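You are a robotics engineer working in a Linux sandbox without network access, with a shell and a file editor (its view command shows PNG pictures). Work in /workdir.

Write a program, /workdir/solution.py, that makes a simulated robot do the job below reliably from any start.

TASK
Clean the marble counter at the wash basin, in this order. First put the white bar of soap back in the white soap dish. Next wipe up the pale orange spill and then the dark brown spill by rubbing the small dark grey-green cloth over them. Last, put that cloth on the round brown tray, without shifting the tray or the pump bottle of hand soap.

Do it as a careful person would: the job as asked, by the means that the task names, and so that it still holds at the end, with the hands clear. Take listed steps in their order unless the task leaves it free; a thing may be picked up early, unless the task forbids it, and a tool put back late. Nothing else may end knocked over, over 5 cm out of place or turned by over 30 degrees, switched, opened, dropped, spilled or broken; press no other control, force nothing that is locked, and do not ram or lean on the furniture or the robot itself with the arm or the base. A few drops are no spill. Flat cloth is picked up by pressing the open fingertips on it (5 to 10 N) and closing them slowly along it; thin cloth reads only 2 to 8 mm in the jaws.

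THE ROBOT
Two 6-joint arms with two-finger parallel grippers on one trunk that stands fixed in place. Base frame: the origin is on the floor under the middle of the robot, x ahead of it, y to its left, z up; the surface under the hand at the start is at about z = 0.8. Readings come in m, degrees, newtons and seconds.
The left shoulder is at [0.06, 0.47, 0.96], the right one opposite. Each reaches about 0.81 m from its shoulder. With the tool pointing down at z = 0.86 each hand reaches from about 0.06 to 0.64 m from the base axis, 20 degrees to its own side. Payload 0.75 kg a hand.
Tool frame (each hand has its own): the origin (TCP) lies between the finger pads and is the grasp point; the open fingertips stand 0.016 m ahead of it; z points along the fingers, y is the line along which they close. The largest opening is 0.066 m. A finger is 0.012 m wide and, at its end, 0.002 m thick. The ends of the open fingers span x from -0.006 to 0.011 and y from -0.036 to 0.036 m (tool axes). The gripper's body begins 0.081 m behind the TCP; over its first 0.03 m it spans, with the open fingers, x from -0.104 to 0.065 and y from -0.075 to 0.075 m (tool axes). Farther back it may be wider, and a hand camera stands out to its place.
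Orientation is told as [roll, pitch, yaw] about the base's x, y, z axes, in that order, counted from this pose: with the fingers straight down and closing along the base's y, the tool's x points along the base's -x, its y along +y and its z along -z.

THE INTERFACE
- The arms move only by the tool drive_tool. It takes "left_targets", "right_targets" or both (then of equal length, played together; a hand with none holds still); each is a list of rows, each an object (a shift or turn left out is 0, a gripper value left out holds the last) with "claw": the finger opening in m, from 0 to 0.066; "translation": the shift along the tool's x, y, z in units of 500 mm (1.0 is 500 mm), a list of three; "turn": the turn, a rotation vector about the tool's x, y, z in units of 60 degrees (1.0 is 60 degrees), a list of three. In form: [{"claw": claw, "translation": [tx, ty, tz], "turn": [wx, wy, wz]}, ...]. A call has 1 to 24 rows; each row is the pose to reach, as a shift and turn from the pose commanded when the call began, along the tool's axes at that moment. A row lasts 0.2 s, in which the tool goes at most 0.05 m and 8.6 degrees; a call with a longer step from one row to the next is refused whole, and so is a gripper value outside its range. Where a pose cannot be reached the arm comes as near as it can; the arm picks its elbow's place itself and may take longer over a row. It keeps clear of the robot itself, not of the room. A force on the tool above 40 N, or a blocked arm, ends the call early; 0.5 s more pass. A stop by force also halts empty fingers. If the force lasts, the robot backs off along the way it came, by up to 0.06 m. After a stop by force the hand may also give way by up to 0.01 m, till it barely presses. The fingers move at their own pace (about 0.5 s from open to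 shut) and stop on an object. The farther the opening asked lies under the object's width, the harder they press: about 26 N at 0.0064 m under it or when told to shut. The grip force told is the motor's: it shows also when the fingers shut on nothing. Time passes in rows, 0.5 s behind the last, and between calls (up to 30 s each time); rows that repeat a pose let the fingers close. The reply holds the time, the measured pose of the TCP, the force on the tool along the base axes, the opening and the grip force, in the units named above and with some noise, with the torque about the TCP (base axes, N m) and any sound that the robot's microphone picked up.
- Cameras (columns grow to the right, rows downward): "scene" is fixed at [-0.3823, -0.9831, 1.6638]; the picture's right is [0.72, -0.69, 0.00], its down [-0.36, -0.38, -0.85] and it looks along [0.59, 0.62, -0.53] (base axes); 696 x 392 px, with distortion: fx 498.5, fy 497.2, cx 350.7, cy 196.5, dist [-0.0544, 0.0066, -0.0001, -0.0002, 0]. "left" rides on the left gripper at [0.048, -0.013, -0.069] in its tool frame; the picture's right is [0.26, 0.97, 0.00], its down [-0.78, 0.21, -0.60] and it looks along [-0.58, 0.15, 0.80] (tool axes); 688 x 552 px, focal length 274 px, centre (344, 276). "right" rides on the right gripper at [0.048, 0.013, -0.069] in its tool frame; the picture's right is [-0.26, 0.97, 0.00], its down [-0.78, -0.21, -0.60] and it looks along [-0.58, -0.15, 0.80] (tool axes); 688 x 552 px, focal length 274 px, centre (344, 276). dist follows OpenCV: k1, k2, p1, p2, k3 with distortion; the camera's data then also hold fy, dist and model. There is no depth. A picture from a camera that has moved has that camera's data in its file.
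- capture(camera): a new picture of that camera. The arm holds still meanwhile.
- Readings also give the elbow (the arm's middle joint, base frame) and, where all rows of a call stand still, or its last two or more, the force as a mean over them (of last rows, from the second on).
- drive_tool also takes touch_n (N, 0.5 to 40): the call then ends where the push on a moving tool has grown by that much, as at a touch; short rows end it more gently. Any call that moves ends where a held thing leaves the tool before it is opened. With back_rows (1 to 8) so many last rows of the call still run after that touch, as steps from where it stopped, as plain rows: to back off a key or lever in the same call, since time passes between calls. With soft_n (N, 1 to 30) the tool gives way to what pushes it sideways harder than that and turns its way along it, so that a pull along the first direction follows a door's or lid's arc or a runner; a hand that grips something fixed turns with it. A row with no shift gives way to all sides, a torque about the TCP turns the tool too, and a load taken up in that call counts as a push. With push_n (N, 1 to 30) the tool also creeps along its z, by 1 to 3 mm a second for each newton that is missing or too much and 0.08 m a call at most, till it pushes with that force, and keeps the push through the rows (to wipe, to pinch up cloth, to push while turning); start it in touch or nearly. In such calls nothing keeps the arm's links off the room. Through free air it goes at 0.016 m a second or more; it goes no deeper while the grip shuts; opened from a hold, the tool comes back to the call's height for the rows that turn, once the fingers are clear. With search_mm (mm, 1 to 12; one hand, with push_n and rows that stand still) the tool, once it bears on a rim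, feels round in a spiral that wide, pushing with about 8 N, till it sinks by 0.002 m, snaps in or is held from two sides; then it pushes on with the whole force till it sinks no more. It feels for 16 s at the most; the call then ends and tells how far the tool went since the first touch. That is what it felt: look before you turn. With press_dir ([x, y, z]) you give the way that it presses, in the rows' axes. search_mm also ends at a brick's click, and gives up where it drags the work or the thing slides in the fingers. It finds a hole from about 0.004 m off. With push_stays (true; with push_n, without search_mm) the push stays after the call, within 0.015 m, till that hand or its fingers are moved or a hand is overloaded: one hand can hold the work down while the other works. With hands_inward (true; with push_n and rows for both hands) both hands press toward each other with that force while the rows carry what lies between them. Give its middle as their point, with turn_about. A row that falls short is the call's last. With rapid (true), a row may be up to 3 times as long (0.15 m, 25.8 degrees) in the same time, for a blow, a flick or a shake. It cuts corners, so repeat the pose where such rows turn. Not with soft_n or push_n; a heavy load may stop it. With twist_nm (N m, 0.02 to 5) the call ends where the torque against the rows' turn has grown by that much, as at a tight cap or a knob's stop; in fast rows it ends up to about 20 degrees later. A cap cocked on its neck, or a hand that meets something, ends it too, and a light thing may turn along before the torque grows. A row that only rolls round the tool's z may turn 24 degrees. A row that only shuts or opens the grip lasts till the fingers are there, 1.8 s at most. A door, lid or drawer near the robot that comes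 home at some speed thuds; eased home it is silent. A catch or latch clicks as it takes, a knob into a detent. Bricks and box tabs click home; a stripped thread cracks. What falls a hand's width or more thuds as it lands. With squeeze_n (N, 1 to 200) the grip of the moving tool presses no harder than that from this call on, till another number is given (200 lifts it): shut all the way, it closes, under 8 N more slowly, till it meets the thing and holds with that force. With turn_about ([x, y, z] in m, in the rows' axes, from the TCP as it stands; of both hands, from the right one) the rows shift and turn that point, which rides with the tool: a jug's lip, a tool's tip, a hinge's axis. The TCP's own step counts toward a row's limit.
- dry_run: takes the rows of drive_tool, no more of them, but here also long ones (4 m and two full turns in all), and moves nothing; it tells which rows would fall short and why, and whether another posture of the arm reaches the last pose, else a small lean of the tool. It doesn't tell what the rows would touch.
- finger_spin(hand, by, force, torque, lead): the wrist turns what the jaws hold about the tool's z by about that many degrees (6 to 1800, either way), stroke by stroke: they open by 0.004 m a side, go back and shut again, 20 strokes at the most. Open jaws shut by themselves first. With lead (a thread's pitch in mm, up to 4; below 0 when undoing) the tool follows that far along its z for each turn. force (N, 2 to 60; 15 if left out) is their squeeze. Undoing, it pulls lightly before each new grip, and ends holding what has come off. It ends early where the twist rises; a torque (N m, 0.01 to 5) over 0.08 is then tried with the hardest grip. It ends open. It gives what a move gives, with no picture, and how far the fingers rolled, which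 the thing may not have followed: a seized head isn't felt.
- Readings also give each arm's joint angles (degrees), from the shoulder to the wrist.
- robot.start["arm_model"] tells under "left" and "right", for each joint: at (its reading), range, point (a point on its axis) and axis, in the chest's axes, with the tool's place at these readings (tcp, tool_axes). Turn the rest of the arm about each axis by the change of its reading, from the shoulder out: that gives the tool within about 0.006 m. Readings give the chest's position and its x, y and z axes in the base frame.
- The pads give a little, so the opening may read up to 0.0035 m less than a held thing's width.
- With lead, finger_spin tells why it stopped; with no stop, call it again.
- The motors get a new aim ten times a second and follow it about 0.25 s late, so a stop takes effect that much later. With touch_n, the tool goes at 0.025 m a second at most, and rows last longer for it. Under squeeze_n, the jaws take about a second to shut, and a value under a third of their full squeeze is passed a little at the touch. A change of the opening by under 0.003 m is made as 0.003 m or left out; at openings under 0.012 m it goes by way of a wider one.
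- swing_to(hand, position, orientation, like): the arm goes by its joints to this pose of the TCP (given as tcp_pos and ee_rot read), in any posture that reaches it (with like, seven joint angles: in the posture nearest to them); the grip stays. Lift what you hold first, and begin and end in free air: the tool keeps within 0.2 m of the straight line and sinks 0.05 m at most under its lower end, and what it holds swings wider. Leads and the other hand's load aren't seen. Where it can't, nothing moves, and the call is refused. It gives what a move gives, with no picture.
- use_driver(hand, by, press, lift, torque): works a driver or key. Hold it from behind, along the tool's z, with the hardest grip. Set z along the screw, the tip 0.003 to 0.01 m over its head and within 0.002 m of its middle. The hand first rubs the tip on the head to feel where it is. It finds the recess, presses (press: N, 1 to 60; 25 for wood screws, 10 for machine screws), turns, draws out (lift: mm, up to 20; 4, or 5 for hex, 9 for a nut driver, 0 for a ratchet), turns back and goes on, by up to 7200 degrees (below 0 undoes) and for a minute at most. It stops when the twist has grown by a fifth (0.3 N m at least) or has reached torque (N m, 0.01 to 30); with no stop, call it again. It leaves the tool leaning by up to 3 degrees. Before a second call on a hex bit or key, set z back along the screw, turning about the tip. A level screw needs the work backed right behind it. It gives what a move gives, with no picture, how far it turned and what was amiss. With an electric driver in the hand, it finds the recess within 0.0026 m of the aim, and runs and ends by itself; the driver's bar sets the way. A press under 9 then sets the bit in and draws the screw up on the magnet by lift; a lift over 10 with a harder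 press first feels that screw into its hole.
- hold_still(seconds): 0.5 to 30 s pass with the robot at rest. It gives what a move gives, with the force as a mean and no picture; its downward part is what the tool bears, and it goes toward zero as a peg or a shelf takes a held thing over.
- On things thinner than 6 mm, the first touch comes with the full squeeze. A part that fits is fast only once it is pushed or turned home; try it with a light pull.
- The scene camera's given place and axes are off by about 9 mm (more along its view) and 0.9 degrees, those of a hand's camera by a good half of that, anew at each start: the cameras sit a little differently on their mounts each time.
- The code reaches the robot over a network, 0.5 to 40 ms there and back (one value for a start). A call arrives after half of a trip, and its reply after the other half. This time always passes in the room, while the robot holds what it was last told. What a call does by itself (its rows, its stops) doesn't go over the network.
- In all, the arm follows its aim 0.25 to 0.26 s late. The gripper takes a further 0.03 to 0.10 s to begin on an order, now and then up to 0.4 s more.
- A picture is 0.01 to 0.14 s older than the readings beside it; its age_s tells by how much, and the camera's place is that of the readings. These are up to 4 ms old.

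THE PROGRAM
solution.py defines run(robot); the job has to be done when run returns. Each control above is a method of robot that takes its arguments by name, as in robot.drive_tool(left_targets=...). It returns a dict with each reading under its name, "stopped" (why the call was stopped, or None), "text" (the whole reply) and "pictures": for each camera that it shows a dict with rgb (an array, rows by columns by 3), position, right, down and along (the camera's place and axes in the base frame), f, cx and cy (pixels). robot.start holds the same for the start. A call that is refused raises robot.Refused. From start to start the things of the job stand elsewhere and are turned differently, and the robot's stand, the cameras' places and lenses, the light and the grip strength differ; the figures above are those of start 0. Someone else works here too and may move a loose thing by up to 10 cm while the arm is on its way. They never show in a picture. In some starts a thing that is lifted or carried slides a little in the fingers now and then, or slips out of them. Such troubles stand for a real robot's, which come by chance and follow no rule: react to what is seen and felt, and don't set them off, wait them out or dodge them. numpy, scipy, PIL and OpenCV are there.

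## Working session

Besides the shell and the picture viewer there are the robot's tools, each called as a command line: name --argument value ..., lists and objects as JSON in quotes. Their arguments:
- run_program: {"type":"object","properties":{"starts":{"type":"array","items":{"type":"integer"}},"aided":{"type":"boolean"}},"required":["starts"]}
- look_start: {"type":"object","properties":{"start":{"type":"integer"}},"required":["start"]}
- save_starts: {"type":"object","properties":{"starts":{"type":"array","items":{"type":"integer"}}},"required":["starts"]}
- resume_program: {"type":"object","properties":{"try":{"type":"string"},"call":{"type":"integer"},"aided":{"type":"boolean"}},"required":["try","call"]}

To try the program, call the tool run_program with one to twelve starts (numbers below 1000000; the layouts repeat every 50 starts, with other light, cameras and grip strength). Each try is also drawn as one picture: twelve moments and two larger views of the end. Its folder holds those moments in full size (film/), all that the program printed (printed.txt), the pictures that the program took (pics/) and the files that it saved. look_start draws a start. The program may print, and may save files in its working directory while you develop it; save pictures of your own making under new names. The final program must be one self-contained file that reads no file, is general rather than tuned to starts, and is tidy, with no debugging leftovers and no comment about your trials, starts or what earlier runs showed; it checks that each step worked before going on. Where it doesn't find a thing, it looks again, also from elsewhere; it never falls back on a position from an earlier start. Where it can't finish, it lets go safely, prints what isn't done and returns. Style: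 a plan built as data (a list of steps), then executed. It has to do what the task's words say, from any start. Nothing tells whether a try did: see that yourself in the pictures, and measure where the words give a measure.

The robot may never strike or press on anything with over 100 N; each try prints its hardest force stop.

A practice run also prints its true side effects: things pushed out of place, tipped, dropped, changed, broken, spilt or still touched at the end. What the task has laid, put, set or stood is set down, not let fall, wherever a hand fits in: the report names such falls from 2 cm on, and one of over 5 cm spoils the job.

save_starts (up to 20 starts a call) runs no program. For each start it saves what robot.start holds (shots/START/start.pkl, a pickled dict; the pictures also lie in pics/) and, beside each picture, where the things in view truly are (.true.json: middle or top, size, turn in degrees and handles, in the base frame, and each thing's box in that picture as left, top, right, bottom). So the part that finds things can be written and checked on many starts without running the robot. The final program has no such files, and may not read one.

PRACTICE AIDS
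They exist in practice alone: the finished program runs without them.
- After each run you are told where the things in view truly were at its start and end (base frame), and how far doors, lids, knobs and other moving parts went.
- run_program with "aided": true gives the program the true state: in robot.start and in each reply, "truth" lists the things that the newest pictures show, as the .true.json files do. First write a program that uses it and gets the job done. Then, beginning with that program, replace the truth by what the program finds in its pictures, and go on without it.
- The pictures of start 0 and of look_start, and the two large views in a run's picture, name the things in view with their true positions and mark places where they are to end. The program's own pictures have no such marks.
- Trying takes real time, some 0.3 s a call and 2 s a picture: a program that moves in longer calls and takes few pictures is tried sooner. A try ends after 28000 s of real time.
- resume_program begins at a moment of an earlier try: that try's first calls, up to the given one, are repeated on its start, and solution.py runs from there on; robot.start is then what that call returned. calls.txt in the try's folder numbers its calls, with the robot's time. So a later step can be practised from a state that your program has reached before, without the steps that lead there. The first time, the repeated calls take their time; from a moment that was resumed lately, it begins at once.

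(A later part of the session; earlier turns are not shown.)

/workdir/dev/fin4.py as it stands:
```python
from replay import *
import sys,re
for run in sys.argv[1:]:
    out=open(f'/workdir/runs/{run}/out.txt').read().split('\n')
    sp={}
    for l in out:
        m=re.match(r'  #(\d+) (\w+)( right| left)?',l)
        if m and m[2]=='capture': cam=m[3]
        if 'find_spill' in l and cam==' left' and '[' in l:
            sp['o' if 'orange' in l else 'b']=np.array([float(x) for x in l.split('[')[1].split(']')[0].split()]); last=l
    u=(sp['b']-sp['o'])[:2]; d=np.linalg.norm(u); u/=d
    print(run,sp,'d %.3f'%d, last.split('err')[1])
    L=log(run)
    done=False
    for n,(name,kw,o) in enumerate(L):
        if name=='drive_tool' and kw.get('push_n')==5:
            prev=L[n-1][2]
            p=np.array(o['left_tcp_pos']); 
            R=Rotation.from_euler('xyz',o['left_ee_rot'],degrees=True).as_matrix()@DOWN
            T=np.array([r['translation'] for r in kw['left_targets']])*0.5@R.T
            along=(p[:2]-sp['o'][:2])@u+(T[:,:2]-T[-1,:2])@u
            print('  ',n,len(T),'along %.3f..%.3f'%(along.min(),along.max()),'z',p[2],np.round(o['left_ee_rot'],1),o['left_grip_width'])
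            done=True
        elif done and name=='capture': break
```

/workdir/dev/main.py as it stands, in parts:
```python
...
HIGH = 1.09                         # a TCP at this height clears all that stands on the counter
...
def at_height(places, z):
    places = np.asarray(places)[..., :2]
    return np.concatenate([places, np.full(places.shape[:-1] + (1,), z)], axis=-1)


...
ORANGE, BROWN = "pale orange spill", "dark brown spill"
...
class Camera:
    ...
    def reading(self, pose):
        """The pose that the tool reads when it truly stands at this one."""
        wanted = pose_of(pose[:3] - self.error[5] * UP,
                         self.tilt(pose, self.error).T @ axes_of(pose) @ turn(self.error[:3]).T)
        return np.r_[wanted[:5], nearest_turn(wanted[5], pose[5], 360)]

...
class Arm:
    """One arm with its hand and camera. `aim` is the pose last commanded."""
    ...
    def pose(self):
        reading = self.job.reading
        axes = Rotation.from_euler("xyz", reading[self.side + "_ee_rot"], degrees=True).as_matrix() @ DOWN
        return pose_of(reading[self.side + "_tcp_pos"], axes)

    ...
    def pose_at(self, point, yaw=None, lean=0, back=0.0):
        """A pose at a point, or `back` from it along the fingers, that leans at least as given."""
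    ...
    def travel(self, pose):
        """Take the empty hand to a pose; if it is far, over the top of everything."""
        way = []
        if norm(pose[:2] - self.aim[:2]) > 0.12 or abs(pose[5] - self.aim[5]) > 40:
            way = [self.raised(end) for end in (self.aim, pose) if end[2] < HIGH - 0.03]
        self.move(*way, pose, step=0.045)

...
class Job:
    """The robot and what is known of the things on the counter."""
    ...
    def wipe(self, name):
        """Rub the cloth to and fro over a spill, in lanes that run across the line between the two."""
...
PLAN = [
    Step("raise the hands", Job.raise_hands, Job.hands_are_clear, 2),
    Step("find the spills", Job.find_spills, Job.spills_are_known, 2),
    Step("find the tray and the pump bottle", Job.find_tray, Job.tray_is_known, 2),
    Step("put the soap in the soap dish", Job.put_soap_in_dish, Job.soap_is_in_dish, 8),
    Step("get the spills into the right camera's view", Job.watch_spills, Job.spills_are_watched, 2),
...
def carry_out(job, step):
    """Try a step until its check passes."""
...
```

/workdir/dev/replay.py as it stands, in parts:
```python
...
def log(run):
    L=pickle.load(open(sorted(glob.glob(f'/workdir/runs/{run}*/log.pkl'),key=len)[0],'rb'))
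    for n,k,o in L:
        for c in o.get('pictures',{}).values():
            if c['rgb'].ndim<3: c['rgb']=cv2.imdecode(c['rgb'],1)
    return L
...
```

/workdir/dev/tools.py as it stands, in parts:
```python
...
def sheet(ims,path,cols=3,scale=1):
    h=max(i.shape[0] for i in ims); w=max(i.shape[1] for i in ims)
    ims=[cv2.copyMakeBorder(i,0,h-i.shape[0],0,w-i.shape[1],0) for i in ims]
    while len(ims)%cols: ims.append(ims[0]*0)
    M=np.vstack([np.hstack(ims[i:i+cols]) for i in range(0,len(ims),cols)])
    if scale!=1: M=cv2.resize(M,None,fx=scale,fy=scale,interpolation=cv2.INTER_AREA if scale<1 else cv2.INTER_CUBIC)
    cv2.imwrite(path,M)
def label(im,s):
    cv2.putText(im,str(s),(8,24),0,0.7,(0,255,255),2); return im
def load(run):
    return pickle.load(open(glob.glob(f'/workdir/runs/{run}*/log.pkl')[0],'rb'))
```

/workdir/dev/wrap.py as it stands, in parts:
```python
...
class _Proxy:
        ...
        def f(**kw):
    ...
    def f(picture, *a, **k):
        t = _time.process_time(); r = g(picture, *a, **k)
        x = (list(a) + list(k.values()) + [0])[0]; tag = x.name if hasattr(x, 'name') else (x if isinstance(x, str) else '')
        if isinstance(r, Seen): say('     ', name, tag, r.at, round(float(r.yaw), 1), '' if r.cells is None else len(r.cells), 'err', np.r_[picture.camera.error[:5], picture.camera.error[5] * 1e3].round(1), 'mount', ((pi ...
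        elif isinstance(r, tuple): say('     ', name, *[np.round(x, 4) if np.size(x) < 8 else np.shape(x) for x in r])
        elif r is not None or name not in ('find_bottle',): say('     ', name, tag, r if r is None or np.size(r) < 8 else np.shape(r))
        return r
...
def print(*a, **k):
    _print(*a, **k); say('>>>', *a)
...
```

run_program --starts '[82,85,91,84,89,93]'

```text
start 82: the program ran to its end; ended at 267 s after 162 calls; force stops 0; side effects: none; picture: runs/021_start82/film.png
truly, at the start (base frame, m): bar of soap middle [0.453, -0.493, 0.815], turned 123.0 degrees; soap dish top [0.583, -0.51, 0.81], turned -179.0 degrees; cleaning cloth middle [0.745, 0.411, 0.81], its own corners [[0.692, 0.466, 0.818], [0.698, 0.475, 0.822], [0.776, 0.469, 0.803], [0.773, 0.464, 0.801]], 18% lying open; round tray top [0.43, -0.27, 0.804], turned -90.0 degrees; soap pump middle [0.469, -0.243, 0.98], slid to -0.0 (shut 0.0, open 0.012); pump collar middle [0.47, -0.245, 0.883], turned -90.0 degrees; hand soap bottle middle [0.47, -0.245, 0.871], turned -90.0 degrees; round tray middle [0.43, -0.27, 0.812], turned -90.0 degrees
truly, at the end (base frame, m): bar of soap middle [0.583, -0.508, 0.824], turned -178.0 degrees; soap dish top [0.583, -0.51, 0.81], turned -179.0 degrees; cleaning cloth middle [0.37, -0.296, 0.825], its own corners [[0.318, -0.254, 0.834], [0.329, -0.241, 0.828], [0.378, -0.26, 0.805], [0.382, -0.268, 0.805]], 14% lying open; round tray top [0.43, -0.27, 0.804], turned -90.0 degrees; soap pump middle [0.469, -0.243, 0.98], slid to -0.0 (shut 0.0, open 0.012); pump collar middle [0.47, -0.245, 0.883], turned -90.0 degrees; hand soap bottle middle [0.47, -0.245, 0.871], turned -90.0 degrees; round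 tray middle [0.43, -0.27, 0.812], turned -90.0 degrees; soap dish middle [0.583, -0.51, 0.812], turned -179.0 degrees
truly, parts that move: soap pump slides from 0 (shut) to 12 (open) mm: -0 at the start, -0 to -0 on the way, -0 at the end; left towel ring turns from 0 (shut) to 90 (open) degrees: 0 at the start, 0 to 0 on the way, 0 at the end; tap lever turns from 0 (shut) to 25 (open) degrees: -0 at the start, -0 to -0 on the way, -0 at the end; tap temperature swivel turns from -40 (shut) to 40 (open) degrees: 14 at the start, 14 to 14 on the way, 14 at the end; pop-up waste slides from 0 (shut) to 11 (open) mm: -0 at the start, -0 to -0 on the way, -0 at the end
put the soap in the soap dish: the soap has left the right hand
wipe up the pale orange spill: not achieved yet
The job is done.

start 85: the program ran to its end; ended at 231 s after 141 calls; force stops 0; side effects: none; picture: runs/021_start85/film.png
truly, at the start (base frame, m): bar of soap middle [0.278, -0.533, 0.815], turned 32.0 degrees; soap dish top [0.525, -0.561, 0.81], turned -159.0 degrees; cleaning cloth middle [0.695, 0.461, 0.81], its own corners [[0.642, 0.516, 0.818], [0.648, 0.525, 0.822], [0.726, 0.519, 0.803], [0.723, 0.514, 0.801]], 18% lying open; round tray top [0.38, -0.22, 0.804], turned -90.0 degrees; soap pump middle [0.419, -0.193, 0.98], slid to -0.0 (shut 0.0, open 0.012); pump collar middle [0.42, -0.195, 0.883], turned -90.0 degrees; hand soap bottle middle [0.42, -0.195, 0.871], turned -90.0 degrees; round tray middle [0.38, -0.22, 0.812], turned -90.0 degrees; soap dish middle [0.525, -0.561, 0.812], turned -159.0 degrees; sponge middle [0.67, -0.33, 0.816]; toothbrush middle [0.69, -0.52, 0.808], turned -82.0 degrees; top drawer unit drawer middle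 [0.382, -0.463, 0.657], slid to 0.0 (shut 0.0, open 0.333); plastic cup middle [0.79, -0.5, 0.85], turned -90.0 degrees; nail brush middle [0.8, -0.34, 0.817], turned -75.0 degrees
truly, at the end (base frame, m): bar of soap middle [0.522, -0.561, 0.824], turned 22.0 degrees; soap dish top [0.525, -0.561, 0.81], turned -159.0 degrees; cleaning cloth middle [0.313, -0.239, 0.825], its own corners [[0.254, -0.202, 0.838], [0.26, -0.189, 0.84], [0.323, -0.215, 0.805], [0.316, -0.23, 0.805]], 14% lying open; round tray top [0.38, -0.22, 0.804], turned -90.0 degrees; soap pump middle [0.419, -0.193, 0.98], slid to -0.0 (shut 0.0, open 0.012); hand soap bottle middle [0.42, -0.195, 0.871], turned -90.0 degrees; round tray middle [0.38, -0.22, 0.812], turned -90.0 degrees; soap dish middle [0.525, -0.561, 0.812], turned -159.0 degrees; sponge middle [0.67, -0.33, 0.816]; left towel ring middle [0.404, 0.444, 0.657], turned to 0.0 degrees (shut 0.0, open 90.0); top drawer unit drawer middle [0.382, -0.463, 0.657], slid to 0.0 (shut 0.0, open 0.333); toothbrush middle [0.69, -0.52, 0.808], turned -82.0 degrees
truly, parts that move: soap pump slides from 0 (shut) to 12 (open) mm: -0 at the start, -0 to -0 on the way, -0 at the end; top drawer unit drawer slides from 0 (shut) to 333 (open) mm: 0 at the start, 0 to 0 on the way, 0 at the end; left towel ring turns from 0 (shut) to 90 (open) degrees: 0 at the start, 0 to 0 on the way, 0 at the end; second drawer unit drawer slides from 0 (shut) to 333 (open) mm: 0 at the start, 0 to 0 on the way, 0 at the end; tap lever turns from 0 (shut) to 25 (open) degrees: -0 at the start, -0 to -0 on the way, -0 at the end; pop-up waste slides from 0 (shut) to 11 (open) mm: -0 at the start, -0 to -0 on the way, -0 at the end
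The job is done.

start 91: the program ran to its end; ended at 253 s after 146 calls; force stops 0; side effects: none; picture: runs/021_start91/film.png
truly, at the start (base frame, m): bar of soap middle [0.419, -0.367, 0.815], turned 12.0 degrees; soap dish top [0.587, -0.49, 0.81], turned 42.0 degrees; cleaning cloth middle [0.744, 0.511, 0.81], its own corners [[0.692, 0.567, 0.818], [0.698, 0.575, 0.822], [0.776, 0.57, 0.803], [0.773, 0.564, 0.801]], 18% lying open; round tray top [0.43, -0.17, 0.804], turned -90.0 degrees; soap pump middle [0.469, -0.143, 0.98], slid to -0.0 (shut 0.0, open 0.012); pump collar middle [0.47, -0.145, 0.883], turned -90.0 degrees; hand soap bottle middle [0.47, -0.145, 0.871], turned -90.0 degrees; round tray middle [0.43, -0.17, 0.812], turned -90.0 degrees
truly, at the end (base frame, m): bar of soap middle [0.584, -0.49, 0.824], turned 41.0 degrees; soap dish top [0.587, -0.49, 0.81], turned 43.0 degrees; cleaning cloth middle [0.401, -0.223, 0.823], its own corners [[0.346, -0.19, 0.823], [0.356, -0.17, 0.82], [0.418, -0.176, 0.805], [0.41, -0.191, 0.806]], 15% lying open; soap dish middle [0.587, -0.49, 0.812], turned 43.0 degrees; round tray middle [0.43, -0.17, 0.812], turned -90.0 degrees; left towel ring middle [0.454, 0.494, 0.657], turned to 0.0 degrees (shut 0.0, open 90.0); top drawer unit drawer middle [0.432, -0.412, 0.657], slid to 0.0 (shut 0.0, open 0.333)
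truly, parts that move: soap pump slides from 0 (shut) to 12 (open) mm: -0 at the start, -0 to -0 on the way, -0 at the end; left towel ring turns from 0 (shut) to 90 (open) degrees: 0 at the start, 0 to 0 on the way, 0 at the end; top drawer unit drawer slides from 0 (shut) to 333 (open) mm: 0 at the start, 0 to 0 on the way, 0 at the end; tap lever turns from 0 (shut) to 25 (open) degrees: -0 at the start, -0 to -0 on the way, -0 at the end; tap temperature swivel turns from -40 (shut) to 40 (open) degrees: 14 at the start, 14 to 14 on the way, 14 at the end; pop-up waste slides from 0 (shut) to 11 (open) mm: -0 at the start, -0 to -0 on the way, -0 at the end
The job is done.

start 84: the program ran to its end; ended at 240 s after 142 calls; force stops 0; side effects: none; picture: runs/021_start84/film.png
truly, at the start (base frame, m): bar of soap middle [0.345, -0.6, 0.815], turned -82.0 degrees; soap dish top [0.542, -0.567, 0.81], turned 15.0 degrees; cleaning cloth middle [0.744, 0.411, 0.81], its own corners [[0.692, 0.467, 0.818], [0.698, 0.475, 0.822], [0.776, 0.47, 0.803], [0.773, 0.464, 0.801]], 18% lying open; round tray top [0.43, -0.27, 0.804], turned -90.0 degrees; soap pump middle [0.469, -0.243, 0.98], slid to -0.0 (shut 0.0, open 0.012); pump collar middle [0.47, -0.245, 0.883], turned -90.0 degrees; hand soap bottle middle [0.47, -0.245, 0.871], turned -90.0 degrees; round tray middle [0.43, -0.27, 0.812], turned -90.0 degrees; soap dish middle [0.542, -0.567, 0.812], turned 15.0 degrees; sponge middle [0.72, -0.38, 0.816]; top drawer unit drawer middle [0.432, -0.512, 0.657], slid to 0.0 (shut 0.0, open 0.333)
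truly, at the end (base frame, m): bar of soap middle [0.538, -0.567, 0.824], turned 16.0 degrees; soap dish top [0.542, -0.567, 0.81], turned 15.0 degrees; cleaning cloth middle [0.375, -0.287, 0.823], its own corners [[0.323, -0.247, 0.823], [0.328, -0.233, 0.829], [0.38, -0.244, 0.805], [0.378, -0.25, 0.809]], 14% lying open; round tray top [0.43, -0.27, 0.804], turned -90.0 degrees; soap pump middle [0.469, -0.243, 0.98], slid to -0.0 (shut 0.0, open 0.012); pump collar middle [0.47, -0.245, 0.883], turned -90.0 degrees; hand soap bottle middle [0.47, -0.245, 0.871], turned -90.0 degrees; round tray middle [0.43, -0.27, 0.812], turned -90.0 degrees; soap dish middle [0.542, -0.567, 0.812], turned 15.0 degrees; left towel ring middle [0.454, 0.394, 0.657], turned to 0.0 degrees (shut 0.0, open 90.0); top drawer unit drawer middle [0.432, -0.512, 0.657], slid to 0.0 (shut 0.0, open 0.333)
truly, parts that move: soap pump slides from 0 (shut) to 12 (open) mm: -0 at the start, -0 to -0 on the way, -0 at the end; top drawer unit drawer slides from 0 (shut) to 333 (open) mm: 0 at the start, 0 to 0 on the way, 0 at the end; left towel ring turns from 0 (shut) to 90 (open) degrees: 0 at the start, 0 to 0 on the way, 0 at the end; right towel ring turns from 0 (shut) to 90 (open) degrees: 0 at the start, 0 to 0 on the way, 0 at the end; second drawer unit drawer slides from 0 (shut) to 333 (open) mm: 0 at the start, 0 to 0 on the way, 0 at the end; tap lever turns from 0 (shut) to 25 (open) degrees: -0 at the start, -0 to -0 on the way, -0 at the end; pop-up waste slides from 0 (shut) to 11 (open) mm: -0 at the start, -0 to -0 on the way, -0 at the end
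The job is done.

start 89: the program ran to its end; ended at 226 s after 133 calls; force stops 0; side effects: none; picture: runs/021_start89/film.png
truly, at the start (base frame, m): bar of soap middle [0.237, -0.536, 0.815], turned 171.0 degrees; soap dish top [0.462, -0.553, 0.81], turned 115.0 degrees; cleaning cloth middle [0.694, 0.411, 0.81], its own corners [[0.642, 0.467, 0.818], [0.648, 0.475, 0.822], [0.726, 0.47, 0.803], [0.723, 0.464, 0.801]], 18% lying open; round tray top [0.38, -0.27, 0.804], turned -90.0 degrees; soap pump middle [0.419, -0.243, 0.98], slid to -0.0 (shut 0.0, open 0.012); pump collar middle [0.42, -0.245, 0.883], turned -90.0 degrees; hand soap bottle middle [0.42, -0.245, 0.871], turned -90.0 degrees; round tray middle [0.38, -0.27, 0.812], turned -90.0 degrees; soap dish middle [0.462, -0.553, 0.812], turned 115.0 degrees; sponge middle [0.67, -0.38, 0.816]; toothbrush middle [0.69, -0.57, 0.808], turned -82.0 degrees; top drawer unit drawer middle [0.382, -0.512, 0.657], slid to 0.0 (shut 0.0, open 0.333)
truly, at the end (base frame, m): bar of soap middle [0.463, -0.555, 0.824], turned 116.0 degrees; soap dish top [0.462, -0.553, 0.81], turned 115.0 degrees; cleaning cloth middle [0.324, -0.281, 0.824], its own corners [[0.277, -0.229, 0.817], [0.285, -0.218, 0.824], [0.334, -0.246, 0.805], [0.336, -0.261, 0.808]], 15% lying open; round tray top [0.38, -0.27, 0.804], turned -90.0 degrees; hand soap bottle middle [0.42, -0.245, 0.871], turned -90.0 degrees; round tray middle [0.38, -0.27, 0.812], turned -90.0 degrees; soap dish middle [0.462, -0.553, 0.812], turned 115.0 degrees; sponge middle [0.67, -0.38, 0.816]; left towel ring middle [0.404, 0.394, 0.657], turned to 0.0 degrees (shut 0.0, open 90.0); top drawer unit drawer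 middle [0.382, -0.512, 0.657], slid to 0.0 (shut 0.0, open 0.333)
truly, parts that move: soap pump slides from 0 (shut) to 12 (open) mm: -0 at the start, -0 to -0 on the way, -0 at the end; top drawer unit drawer slides from 0 (shut) to 333 (open) mm: 0 at the start, 0 to 0 on the way, 0 at the end; left towel ring turns from 0 (shut) to 90 (open) degrees: 0 at the start, 0 to 0 on the way, 0 at the end; second drawer unit drawer slides from 0 (shut) to 333 (open) mm: 0 at the start, 0 to 0 on the way, 0 at the end; right towel ring turns from 0 (shut) to 90 (open) degrees: 0 at the start, 0 to 0 on the way, 0 at the end; tap temperature swivel turns from -40 (shut) to 40 (open) degrees: 14 at the start, 14 to 14 on the way, 14 at the end; tap lever turns from 0 (shut) to 25 (open) degrees: -0 at the start, -0 to -0 on the way, -0 at the end; pop-up waste slides from 0 (shut) to 11 (open) mm: -0 at the start, -0 to -0 on the way, -0 at the end
The job is done.

start 93: the program ran to its end; ended at 274 s after 167 calls; force stops 0; side effects: none; picture: runs/021_start93/film.png
truly, at the start (base frame, m): bar of soap middle [0.411, -0.423, 0.815], turned 32.0 degrees; soap dish top [0.574, -0.447, 0.81], turned -103.0 degrees; cleaning cloth middle [0.694, 0.511, 0.81], its own corners [[0.642, 0.567, 0.818], [0.648, 0.575, 0.822], [0.726, 0.57, 0.803], [0.723, 0.564, 0.801]], 18% lying open; round tray top [0.38, -0.17, 0.804], turned -90.0 degrees; soap pump middle [0.419, -0.143, 0.98], slid to -0.0 (shut 0.0, open 0.012); pump collar middle [0.42, -0.145, 0.883], turned -90.0 degrees; hand soap bottle middle [0.42, -0.145, 0.871], turned -90.0 degrees; round tray middle [0.38, -0.17, 0.812], turned -90.0 degrees; sponge middle [0.67, -0.28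, 0.816]; soap dish middle [0.574, -0.447, 0.812], turned -103.0 degrees
truly, at the end (base frame, m): bar of soap middle [0.568, -0.447, 0.824], turned 76.0 degrees; soap dish top [0.574, -0.447, 0.81], turned -103.0 degrees; cleaning cloth middle [0.323, -0.196, 0.824], its own corners [[0.278, -0.147, 0.805], [0.273, -0.141, 0.817], [0.354, -0.169, 0.807], [0.351, -0.166, 0.805]], 14% lying open; round tray top [0.38, -0.17, 0.804], turned -90.0 degrees; soap pump middle [0.419, -0.143, 0.98], slid to -0.0 (shut 0.0, open 0.012); pump collar middle [0.42, -0.145, 0.883], turned -90.0 degrees; soap dish middle [0.574, -0.447, 0.812], turned -103.0 degrees; hand soap bottle middle [0.42, -0.145, 0.871], turned -90.0 degrees; round tray middle [0.38, -0.17, 0.812], turned -90.0 degrees; toothbrush middle [0.69, -0.47, 0.808], turned -82.0 degrees; sponge middle [0.67, -0.28, 0.816]; left towel ring middle [0.404, 0.494, 0.657], turned to 0.0 degrees (shut 0.0, open 90.0)
truly, parts that move: soap pump slides from 0 (shut) to 12 (open) mm: -0 at the start, -0 to -0 on the way, -0 at the end; left towel ring turns from 0 (shut) to 90 (open) degrees: 0 at the start, 0 to 0 on the way, 0 at the end; tap lever turns from 0 (shut) to 25 (open) degrees: -0 at the start, -0 to -0 on the way, -0 at the end; pop-up waste slides from 0 (shut) to 11 (open) mm: -0 at the start, -0 to -0 on the way, -0 at the end
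wipe up the pale orange spill: not achieved yet
put the cloth on the tray: stopped in row 6 (right hand): the held thing left the tool; the commanded pose is now the measured one
The job is done.
```

```bash
cd /workdir && cat > dev/fin2.py <<'E'
import cv2,glob,json,sys,numpy as np
from tools import sheet,label
ims=[]
S=int(sys.argv[1]); cols=int(sys.argv[2]); N=int(sys.argv[3])
for run in sys.argv[4:]:
    fs=sorted(glob.glob(f'/workdir/runs/{run}/pics/*_right.png'))
    P=np.array([json.load(open(f[:-3]+'json'))['position'] for f in fs])
    same=[i for i in range(len(P)-3) if np.ptp(P[i:i+4],axis=0).max()<0.003]
    i=same[0]; k=same[-1]+2
    a=cv2.imread(fs[i]).astype(np.float32)
    r=np.log(a[...,2]+4)-np.log(a[...,0]+4); r-=np.median(r[:250])
    m=cv2.morphologyEx(((r>0.8)&(a[...,2]>35)).astype(np.uint8),cv2.MORPH_OPEN,np.ones((7,7)))
    m[260:]=0; m[:,:250]=0; m[:,420:]=0
    c=np.argwhere(m).mean(0).astype(int)
    box=np.s_[max(c[0]-115,0):c[0]+35,c[1]-55:c[1]+95]
    g=170/np.percentile(a[box],80)
    row=[]
    for j in range(i,k+1):
        im=np.clip(cv2.imread(fs[j])[box]*g,0,255).astype(np.uint8)
        row.append(label(cv2.resize(im,(S,S),interpolation=cv2.INTER_CUBIC),f'{run[9:]} '+(f'wipe {j-i}' if j>i else 'before')))
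    row=row[-N:] if len(row)>N else row+[0*row[0]]*(N-len(row))
    ims+=row
    print(run,len(same),fs[i][-13:],fs[k][-13:])
sheet(ims,'/workdir/viz/a.png',cols=cols,scale=1)
E
dev/py /workdir/dev/fin2.py 188 8 4 021_start{82,85,91,84,89,93}; grep -H stains runs/021_*/out.txt; dev/py /workdir/dev/fin4.py 021_start{82,85,91,84,89,93} | grep -v " 4 along" | awk '/start/{print $1; next}{printf "%s ", $4} END{print ""}'; grep -n -B14 -A6 ">>> put the cloth" runs/021_start93/out.txt | cut -c1-210
```

```text
021_start82 2 078_right.png 150_right.png
021_start85 1 065_right.png 124_right.png
021_start91 1 068_right.png 129_right.png
021_start84 1 068_right.png 127_right.png
021_start89 1 059_right.png 116_right.png
021_start93 2 061_right.png 135_right.png
runs/021_start82/out.txt:      stains  (14, 2)
runs/021_start82/out.txt:      stains  []
runs/021_start82/out.txt:      stains  []
runs/021_start84/out.txt:      stains  []
runs/021_start84/out.txt:      stains  []
runs/021_start85/out.txt:      stains  []
runs/021_start85/out.txt:      stains  []
runs/021_start89/out.txt:      stains  []
runs/021_start89/out.txt:      stains  []
runs/021_start91/out.txt:      stains  []
runs/021_start91/out.txt:      stains  []
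runs/021_start93/out.txt:      stains  (24, 2)
runs/021_start93/out.txt:      stains  []
runs/021_start93/out.txt:      stains  []
021_start82
-0.026..-0.004 -0.034..-0.012 -0.026..-0.005 021_start85
-0.027..-0.006 -0.031..-0.011 -0.027..-0.006 021_start91
-0.028..-0.001 -0.024..-0.003 -0.029..-0.015 -0.014..-0.000 -0.028..-0.007 021_start84
-0.027..-0.004 -0.032..-0.010 -0.026..-0.004 021_start89
-0.028..-0.003 -0.032..-0.007 -0.028..-0.003 021_start93
-0.029..-0.007 -0.034..-0.013 -0.029..-0.007 
164-  #124 t208.3 drive r 4  [0.2864, 0.0408, 0.9779] [1.1, -24.0, 66.4] F [1.8, 4.3, 6.1] w 0.066 
165-  #125 capture right
166-      find_cloth  [0.3194 0.1093 0.812 ] 0.0 1798 err [ 0.1 -0.2  0.5 -1.2 -1.   0.2] mount [-6.8  2.1  6. ] cpu 0.1
167-  #126 t209.7 drive r 3  [0.2975, 0.06, 0.9099] [1.1, -23.0, 66.1] F [-8.5, -17.6, 0.6] w 0.066 
168-  #127 capture right
169-      find_cloth  [0.3184 0.1135 0.812 ] 0.0 1956 err [ 0.1 -0.2  0.5 -1.2 -1.   0.2] mount [-6.8  2.1  6. ] cpu 0.1
170-  #128 t211.3 drive r 4  [0.3184, 0.1071, 0.8536] [1.2, -23.9, 65.8] F [-11.0, -24.3, 0.7] w 0.066 
171-  #129 t212.7 drive r 8 {'touch_n': 6} [0.3172, 0.1074, 0.8447] [1.3, -23.5, 65.8] F [-7.6, -16.5, -3.4] w 0.066 stopped in row 4 (right hand): the force on the tool changed by as much as was asked; the com
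172-  #130 t214.2 drive r 3 {'touch_n': 9} [0.3168, 0.1077, 0.8449] [1.3, -23.5, 66.2] F [-4.9, -11.9, -1.6] w 0.066 stopped in row 3 (right hand): the force on the tool changed by as much as was asked; the com
173-  #131 t215.4 drive r 3 {'touch_n': 12} [0.3172, 0.1097, 0.8439] [1.3, -24.4, 66.1] F [3.5, 7.2, 4.3] w 0.066 
174-  #132 capture right
175-      cloth_share  1.0
176-  #133 t218.5 drive r 12 {'push_n': 8} [0.317, 0.1137, 0.8262] [1.5, -25.6, 66.0] F [1.9, 2.5, 11.0] w 0.066 
177-  #134 t221.4 drive r 16 {'push_n': 8} [0.3176, 0.1156, 0.8245] [1.4, -26.3, 66.1] F [1.8, 5.4, 2.6] w 0.0346 stopped in row 6 (right hand): the held thing left the tool; the commanded pose is now the measu
178:>>> put the cloth on the tray: stopped in row 6 (right hand): the held thing left the tool; the commanded pose is now the measured one
179-  #135 t223.6 drive r 3  [0.3177, 0.1158, 0.8248] [1.4, -26.3, 66.1] F [3.5, 6.8, 1.5] w 0.0655 
180-  #136 t226.9 drive r 14  [0.29, 0.0553, 1.0725] [1.5, -24.8, 66.1] F [-0.1, -0.7, -9.3] w 0.0655 
181-  #137 t227.7 swing r 0  [0.2893, 0.0547, 1.0743] [1.5, -24.7, 66.2] F [5.9, 13.7, 8.0] w 0.0655 
182-  #138 t230.0 drive r 9  [0.2952, -0.256, 1.1413] [0.0, -12.2, 42.6] F [9.9, 10.2, 8.4] w 0.0655 
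183-  #139 capture right
184-      find_bottle  [ 0.4174 -0.147   0.99  ] 0.0 102 err [ 0.1 -0.2  0.5 -1.2 -1.   0.2] mount [-6.8  2.1  6. ] cpu 0.0
```

View /workdir/viz/a.png

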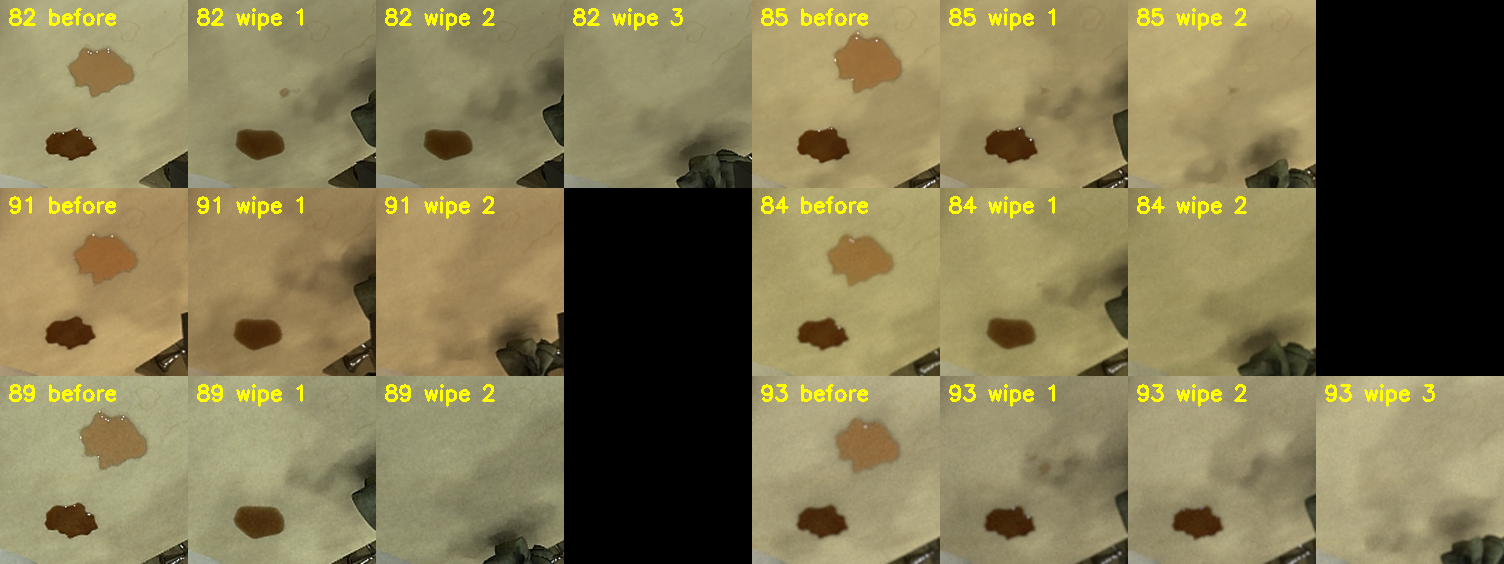

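```bash
cd /workdir && cp dev/main.py solution.py && cat >> solution.py <<'E'


_play = Arm.play
def _spy(self, poses, claws=None, **options):
    if self.side != "left" or not self.job.watched:
        return _play(self, poses, claws, **options)
    size = 5 if "push_n" in options and claws is None and self.load else 24
    for i in range(0, len(poses), size):
        r = _play(self, poses[i:i + size], None if claws is None else claws[i:], **options)
        if self.load and self.pose[0] < 0.45:
            self.job.robot.capture(camera="right")
            self.job.robot.capture(camera="left")
            print(self.job.reading["time"], np.round(self.pose[:3], 3))
        if r:
            return r
    return False
Arm.play = _spy
WIPE_ROUNDS = 1
def run(robot):
    job = Job(robot)
    for step in PLAN[:3] + PLAN[4:5]:
        carry_out(job, step._replace(attempts=1))
    arm = job.right
    brown = job.spills[BROWN].at
    arm.travel(arm.pose_at(at_height(brown[:2] + [0.16, -0.13], HIGH), yaw=140) + [0, 0, 0, 10, 20, 0])
    job.robot.capture(camera="right")
    job.wipe(ORANGE)
    job.robot.capture(camera="right")
    for n, s in job.spills.items():
        print(n, s.at)
E
echo
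```

```text
(no output)
```

run_program --starts '[89]'

```text
start 89: the program ran to its end; ended at 71 s after 83 calls; force stops 0; side effects: cloth is still touched; picture: runs/022_start89/film.png
truly, at the start (base frame, m): bar of soap middle [0.237, -0.536, 0.815], turned 171.0 degrees; soap dish top [0.462, -0.553, 0.81], turned 115.0 degrees; cleaning cloth middle [0.694, 0.411, 0.81], its own corners [[0.642, 0.467, 0.818], [0.648, 0.475, 0.822], [0.726, 0.47, 0.803], [0.723, 0.464, 0.801]], 18% lying open; round tray top [0.38, -0.27, 0.804], turned -90.0 degrees; soap pump middle [0.419, -0.243, 0.98], slid to -0.0 (shut 0.0, open 0.012); pump collar middle [0.42, -0.245, 0.883], turned -90.0 degrees; hand soap bottle middle [0.42, -0.245, 0.871], turned -90.0 degrees; round tray middle [0.38, -0.27, 0.812], turned -90.0 degrees; soap dish middle [0.462, -0.553, 0.812], turned 115.0 degrees; sponge middle [0.67, -0.38, 0.816]; toothbrush middle [0.69, -0.57, 0.808], turned -82.0 degrees; top drawer unit drawer middle [0.382, -0.512, 0.657], slid to 0.0 (shut 0.0, open 0.333)
truly, at the end (base frame, m): bar of soap middle [0.237, -0.536, 0.815], turned 171.0 degrees; soap dish top [0.462, -0.553, 0.81], turned 115.0 degrees; cleaning cloth middle [0.265, 0.115, 0.86], its own corners [[0.217, 0.139, 0.89], [0.222, 0.15, 0.88], [0.256, 0.135, 0.825], [0.248, 0.124, 0.828]], 10% lying open; round tray top [0.38, -0.27, 0.804], turned -90.0 degrees; soap pump middle [0.419, -0.243, 0.98], slid to -0.0 (shut 0.0, open 0.012); pump collar middle [0.42, -0.245, 0.883], turned -90.0 degrees; hand soap bottle middle [0.42, -0.245, 0.871], turned -90.0 degrees; left towel ring middle [0.404, 0.394, 0.657], turned to 0.0 degrees (shut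 0.0, open 90.0); round tray middle [0.38, -0.27, 0.812], turned -90.0 degrees; sponge middle [0.67, -0.38, 0.816]
truly, parts that move: soap pump slides from 0 (shut) to 12 (open) mm: -0 at the start, -0 to -0 on the way, -0 at the end; top drawer unit drawer slides from 0 (shut) to 333 (open) mm: 0 at the start, 0 to 0 on the way, 0 at the end; left towel ring turns from 0 (shut) to 90 (open) degrees: 0 at the start, 0 to 0 on the way, 0 at the end; tap temperature swivel turns from -40 (shut) to 40 (open) degrees: 14 at the start, 14 to 14 on the way, 14 at the end; tap lever turns from 0 (shut) to 25 (open) degrees: -0 at the start, -0 to -0 on the way, -0 at the end; pop-up waste slides from 0 (shut) to 11 (open) mm: -0 at the start, -0 to -0 on the way, -0 at the end
49.0 [0.27  0.065 0.893]
49.8 [0.27  0.064 0.893]
51.0 [0.27  0.056 0.856]
52.5 [0.27  0.06  0.834]
53.9 [0.271 0.06  0.833]
55.5 [ 0.317 -0.038  0.83 ]
57.1 [0.292 0.064 0.829]
58.7 [ 0.339 -0.027  0.83 ]
60.2 [0.293 0.064 0.829]
61.8 [ 0.339 -0.027  0.83 ]
63.5 [0.275 0.057 0.829]
65.1 [ 0.318 -0.038  0.83 ]
65.8 [ 0.318 -0.038  0.83 ]
67.2 [ 0.315 -0.034  0.863]
68.2 [ 0.316 -0.035  0.901]
71.4 [0.271 0.122 0.885]
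pale orange spill [0.32071335 0.02206302 0.8       ]
dark brown spill [0.44105884 0.07944998 0.8       ]
```

```bash
cd /workdir && cp dev/main.py solution.py && cat > dev/fin5.py <<'E'
import cv2,glob,json,sys,numpy as np
from tools import sheet,label
ims=[]
fs=sorted(glob.glob('/workdir/runs/022_start89/pics/*_right.png'))
J=[json.load(open(f[:-3]+'json')) for f in fs]
P=np.array([j['position'] for j in J])
sel=[(f,j) for f,j,p in zip(fs,J,P) if np.abs(p-P[-1]).max()<0.003]
j=sel[0][1]
d=np.array([0.38,0.05,0.8])-j['position']
u=int(j['cx']+j['f']*(d@j['right'])/(d@j['along'])); v=int(j['cy']+j['f']*(d@j['down'])/(d@j['along']))
print(u,v)
box=np.s_[max(v-100,0):max(v-100,0)+200,max(u-100,0):max(u-100,0)+200]
for f,j in sel:
    im=np.clip(cv2.imread(f)[box]*1.4,0,255).astype(np.uint8)
    ims.append(label(cv2.resize(im,(250,250),interpolation=cv2.INTER_CUBIC),f[-13:-10]))
sheet(ims,'/workdir/viz/a.png',cols=6,scale=1)
ims=[]
for f in sorted(glob.glob('/workdir/runs/022_start89/pics/*_left.png'))[-16:][2:14]:
    im=np.clip(cv2.imread(f)*1.4,0,255).astype(np.uint8)
    ims.append(label(cv2.resize(im,None,fx=.363,fy=.363,interpolation=cv2.INTER_AREA),f[-12:-9]))
sheet(ims,'/workdir/viz/b.png',cols=6,scale=1)
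E
dev/py /workdir/dev/fin5.py
```

```text
653 253
```

View /workdir/viz/a.png

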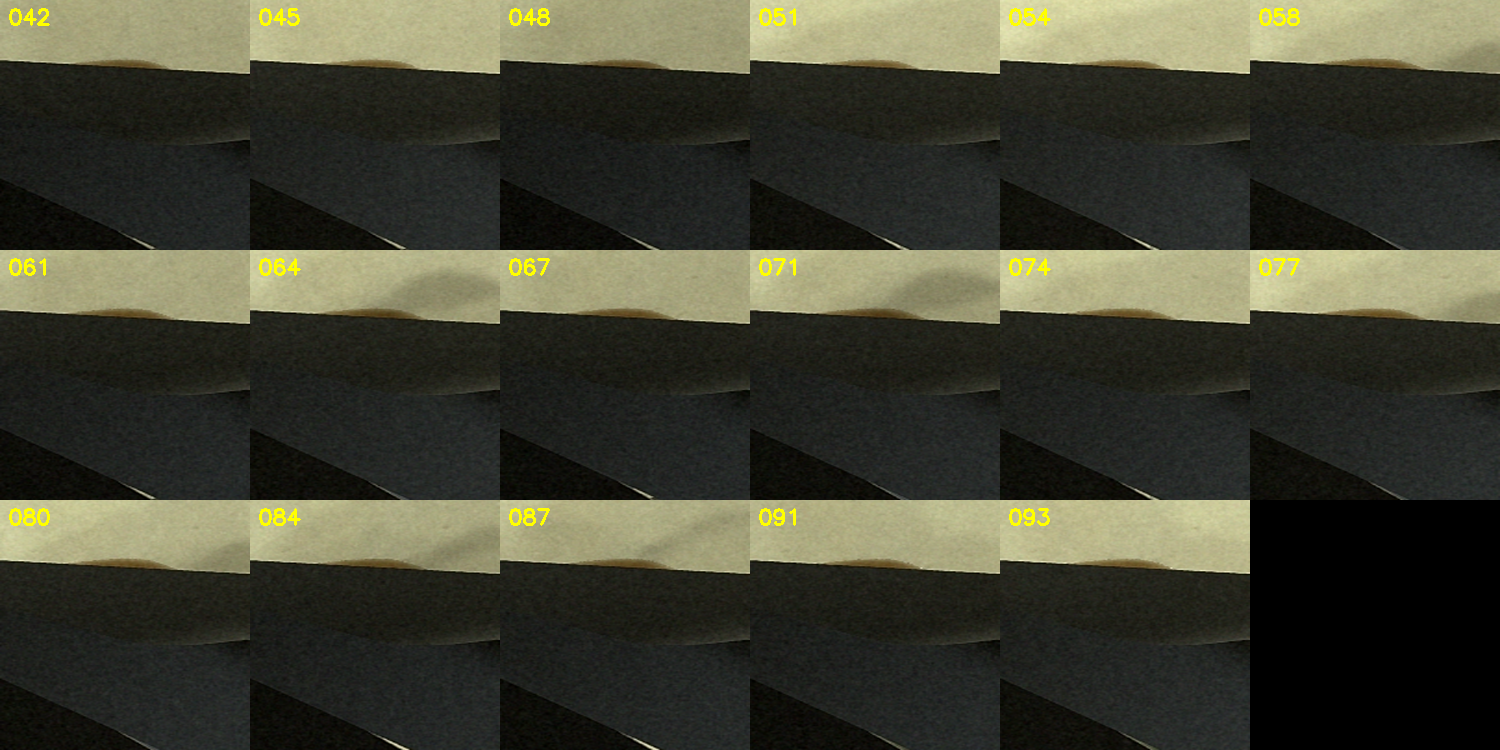

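View /workdir/viz/b.png

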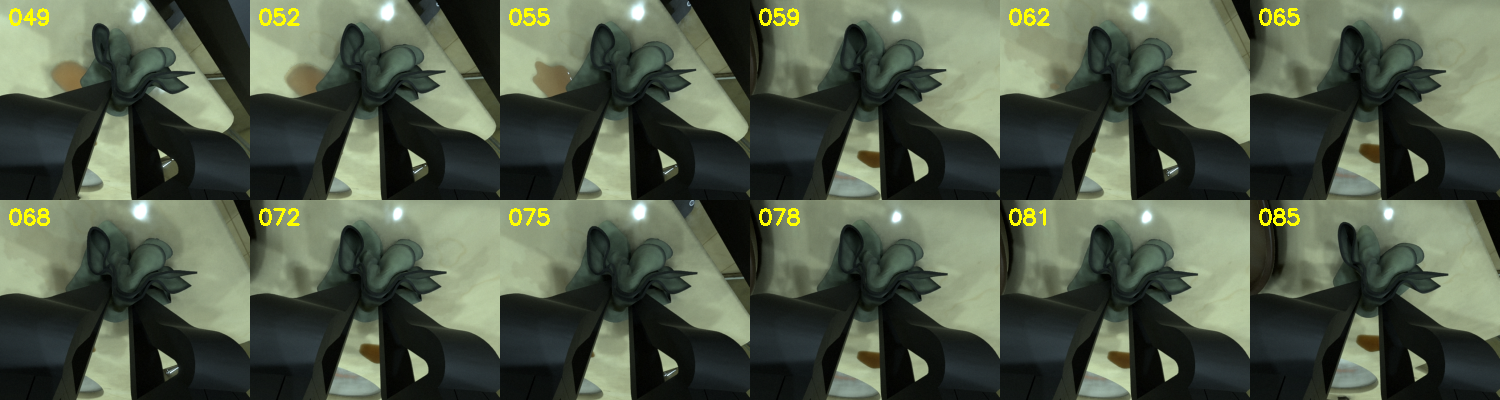

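```bash
cd /workdir && cat > dev/fin6.py <<'E'
import cv2,glob,json,numpy as np
from tools import sheet,label
o=np.array([0.3207,0.0221]); b=np.array([0.4411,0.0794]); u=(b-o)/np.linalg.norm(b-o); w=np.array([-u[1],u[0]])
ims=[]
for n in ('065','072','078'):
    j=json.load(open(f'/workdir/runs/022_start89/pics/{n}_left.json')); im=cv2.imread(f'/workdir/runs/022_start89/pics/{n}_left.png')
    A,L=np.meshgrid(np.arange(0.17,-0.13,-0.001),np.arange(0.08,-0.14,-0.001),indexing='ij')
    P=np.dstack([o[0]+A*u[0]+L*w[0],o[1]+A*u[1]+L*w[1],0*A+0.8])-j['position']
    z=P@j['along']; x=(j['cx']+j['f']*(P@j['right'])/z).astype(np.float32); y=(j['cy']+j['f']*(P@j['down'])/z).astype(np.float32)
    t=np.clip(cv2.remap(im,x,y,cv2.INTER_LINEAR)*1.5,0,255).astype(np.uint8)
    t=cv2.resize(t,None,fx=1.5,fy=1.5)
    for a in (0,0.03,0.06,0.09):
        r=int((0.17-a)*1500); cv2.line(t,(0,r),(40,r),(0,255,255),1); cv2.putText(t,f'{a:.2f}',(42,r+4),0,0.45,(0,255,255),1)
    ims.append(label(t,n))
sheet(ims,'/workdir/viz/a.png',cols=3,scale=1)
E
dev/py /workdir/dev/fin6.py
```

```text
(no output)
```

View /workdir/viz/a.png

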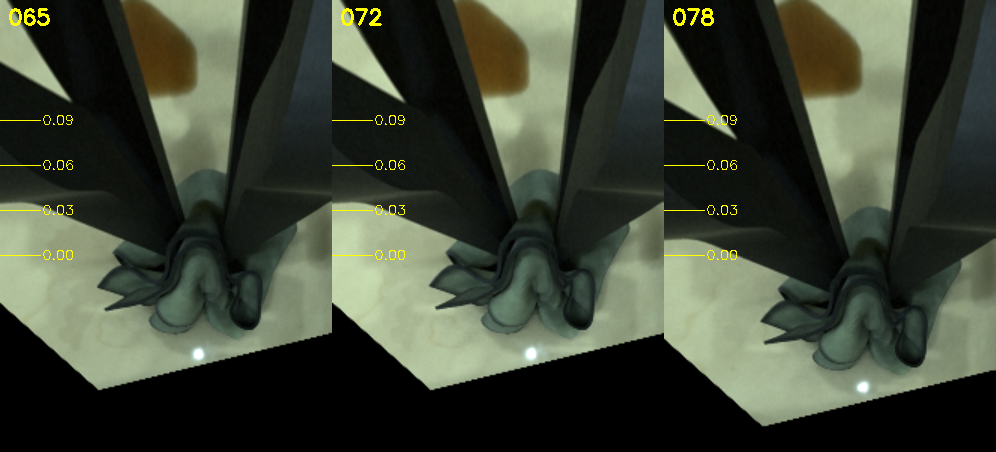

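```bash
cd /workdir && cp dev/final_017.py dev/main.py && cp dev/final_017.py solution.py && md5sum solution.py runs/017_start32/solution.py && ls runs | sed 's/.*start//' | sort -nu | tr '\n' ' '
```

```text
b1caaedf514f96f38d0bf47756a7d4ec  solution.py
b1caaedf514f96f38d0bf47756a7d4ec  runs/017_start32/solution.py
0 1 2 3 4 5 6 7 8 9 10 11 12 13 14 15 16 17 18 19 20 21 22 23 24 25 26 27 28 29 30 31 32 33 34 35 36 37 38 39 40 41 42 43 50 51 53 55 56 57 60 61 63 65 68 69 82 84 85 88 89 91 93 
```

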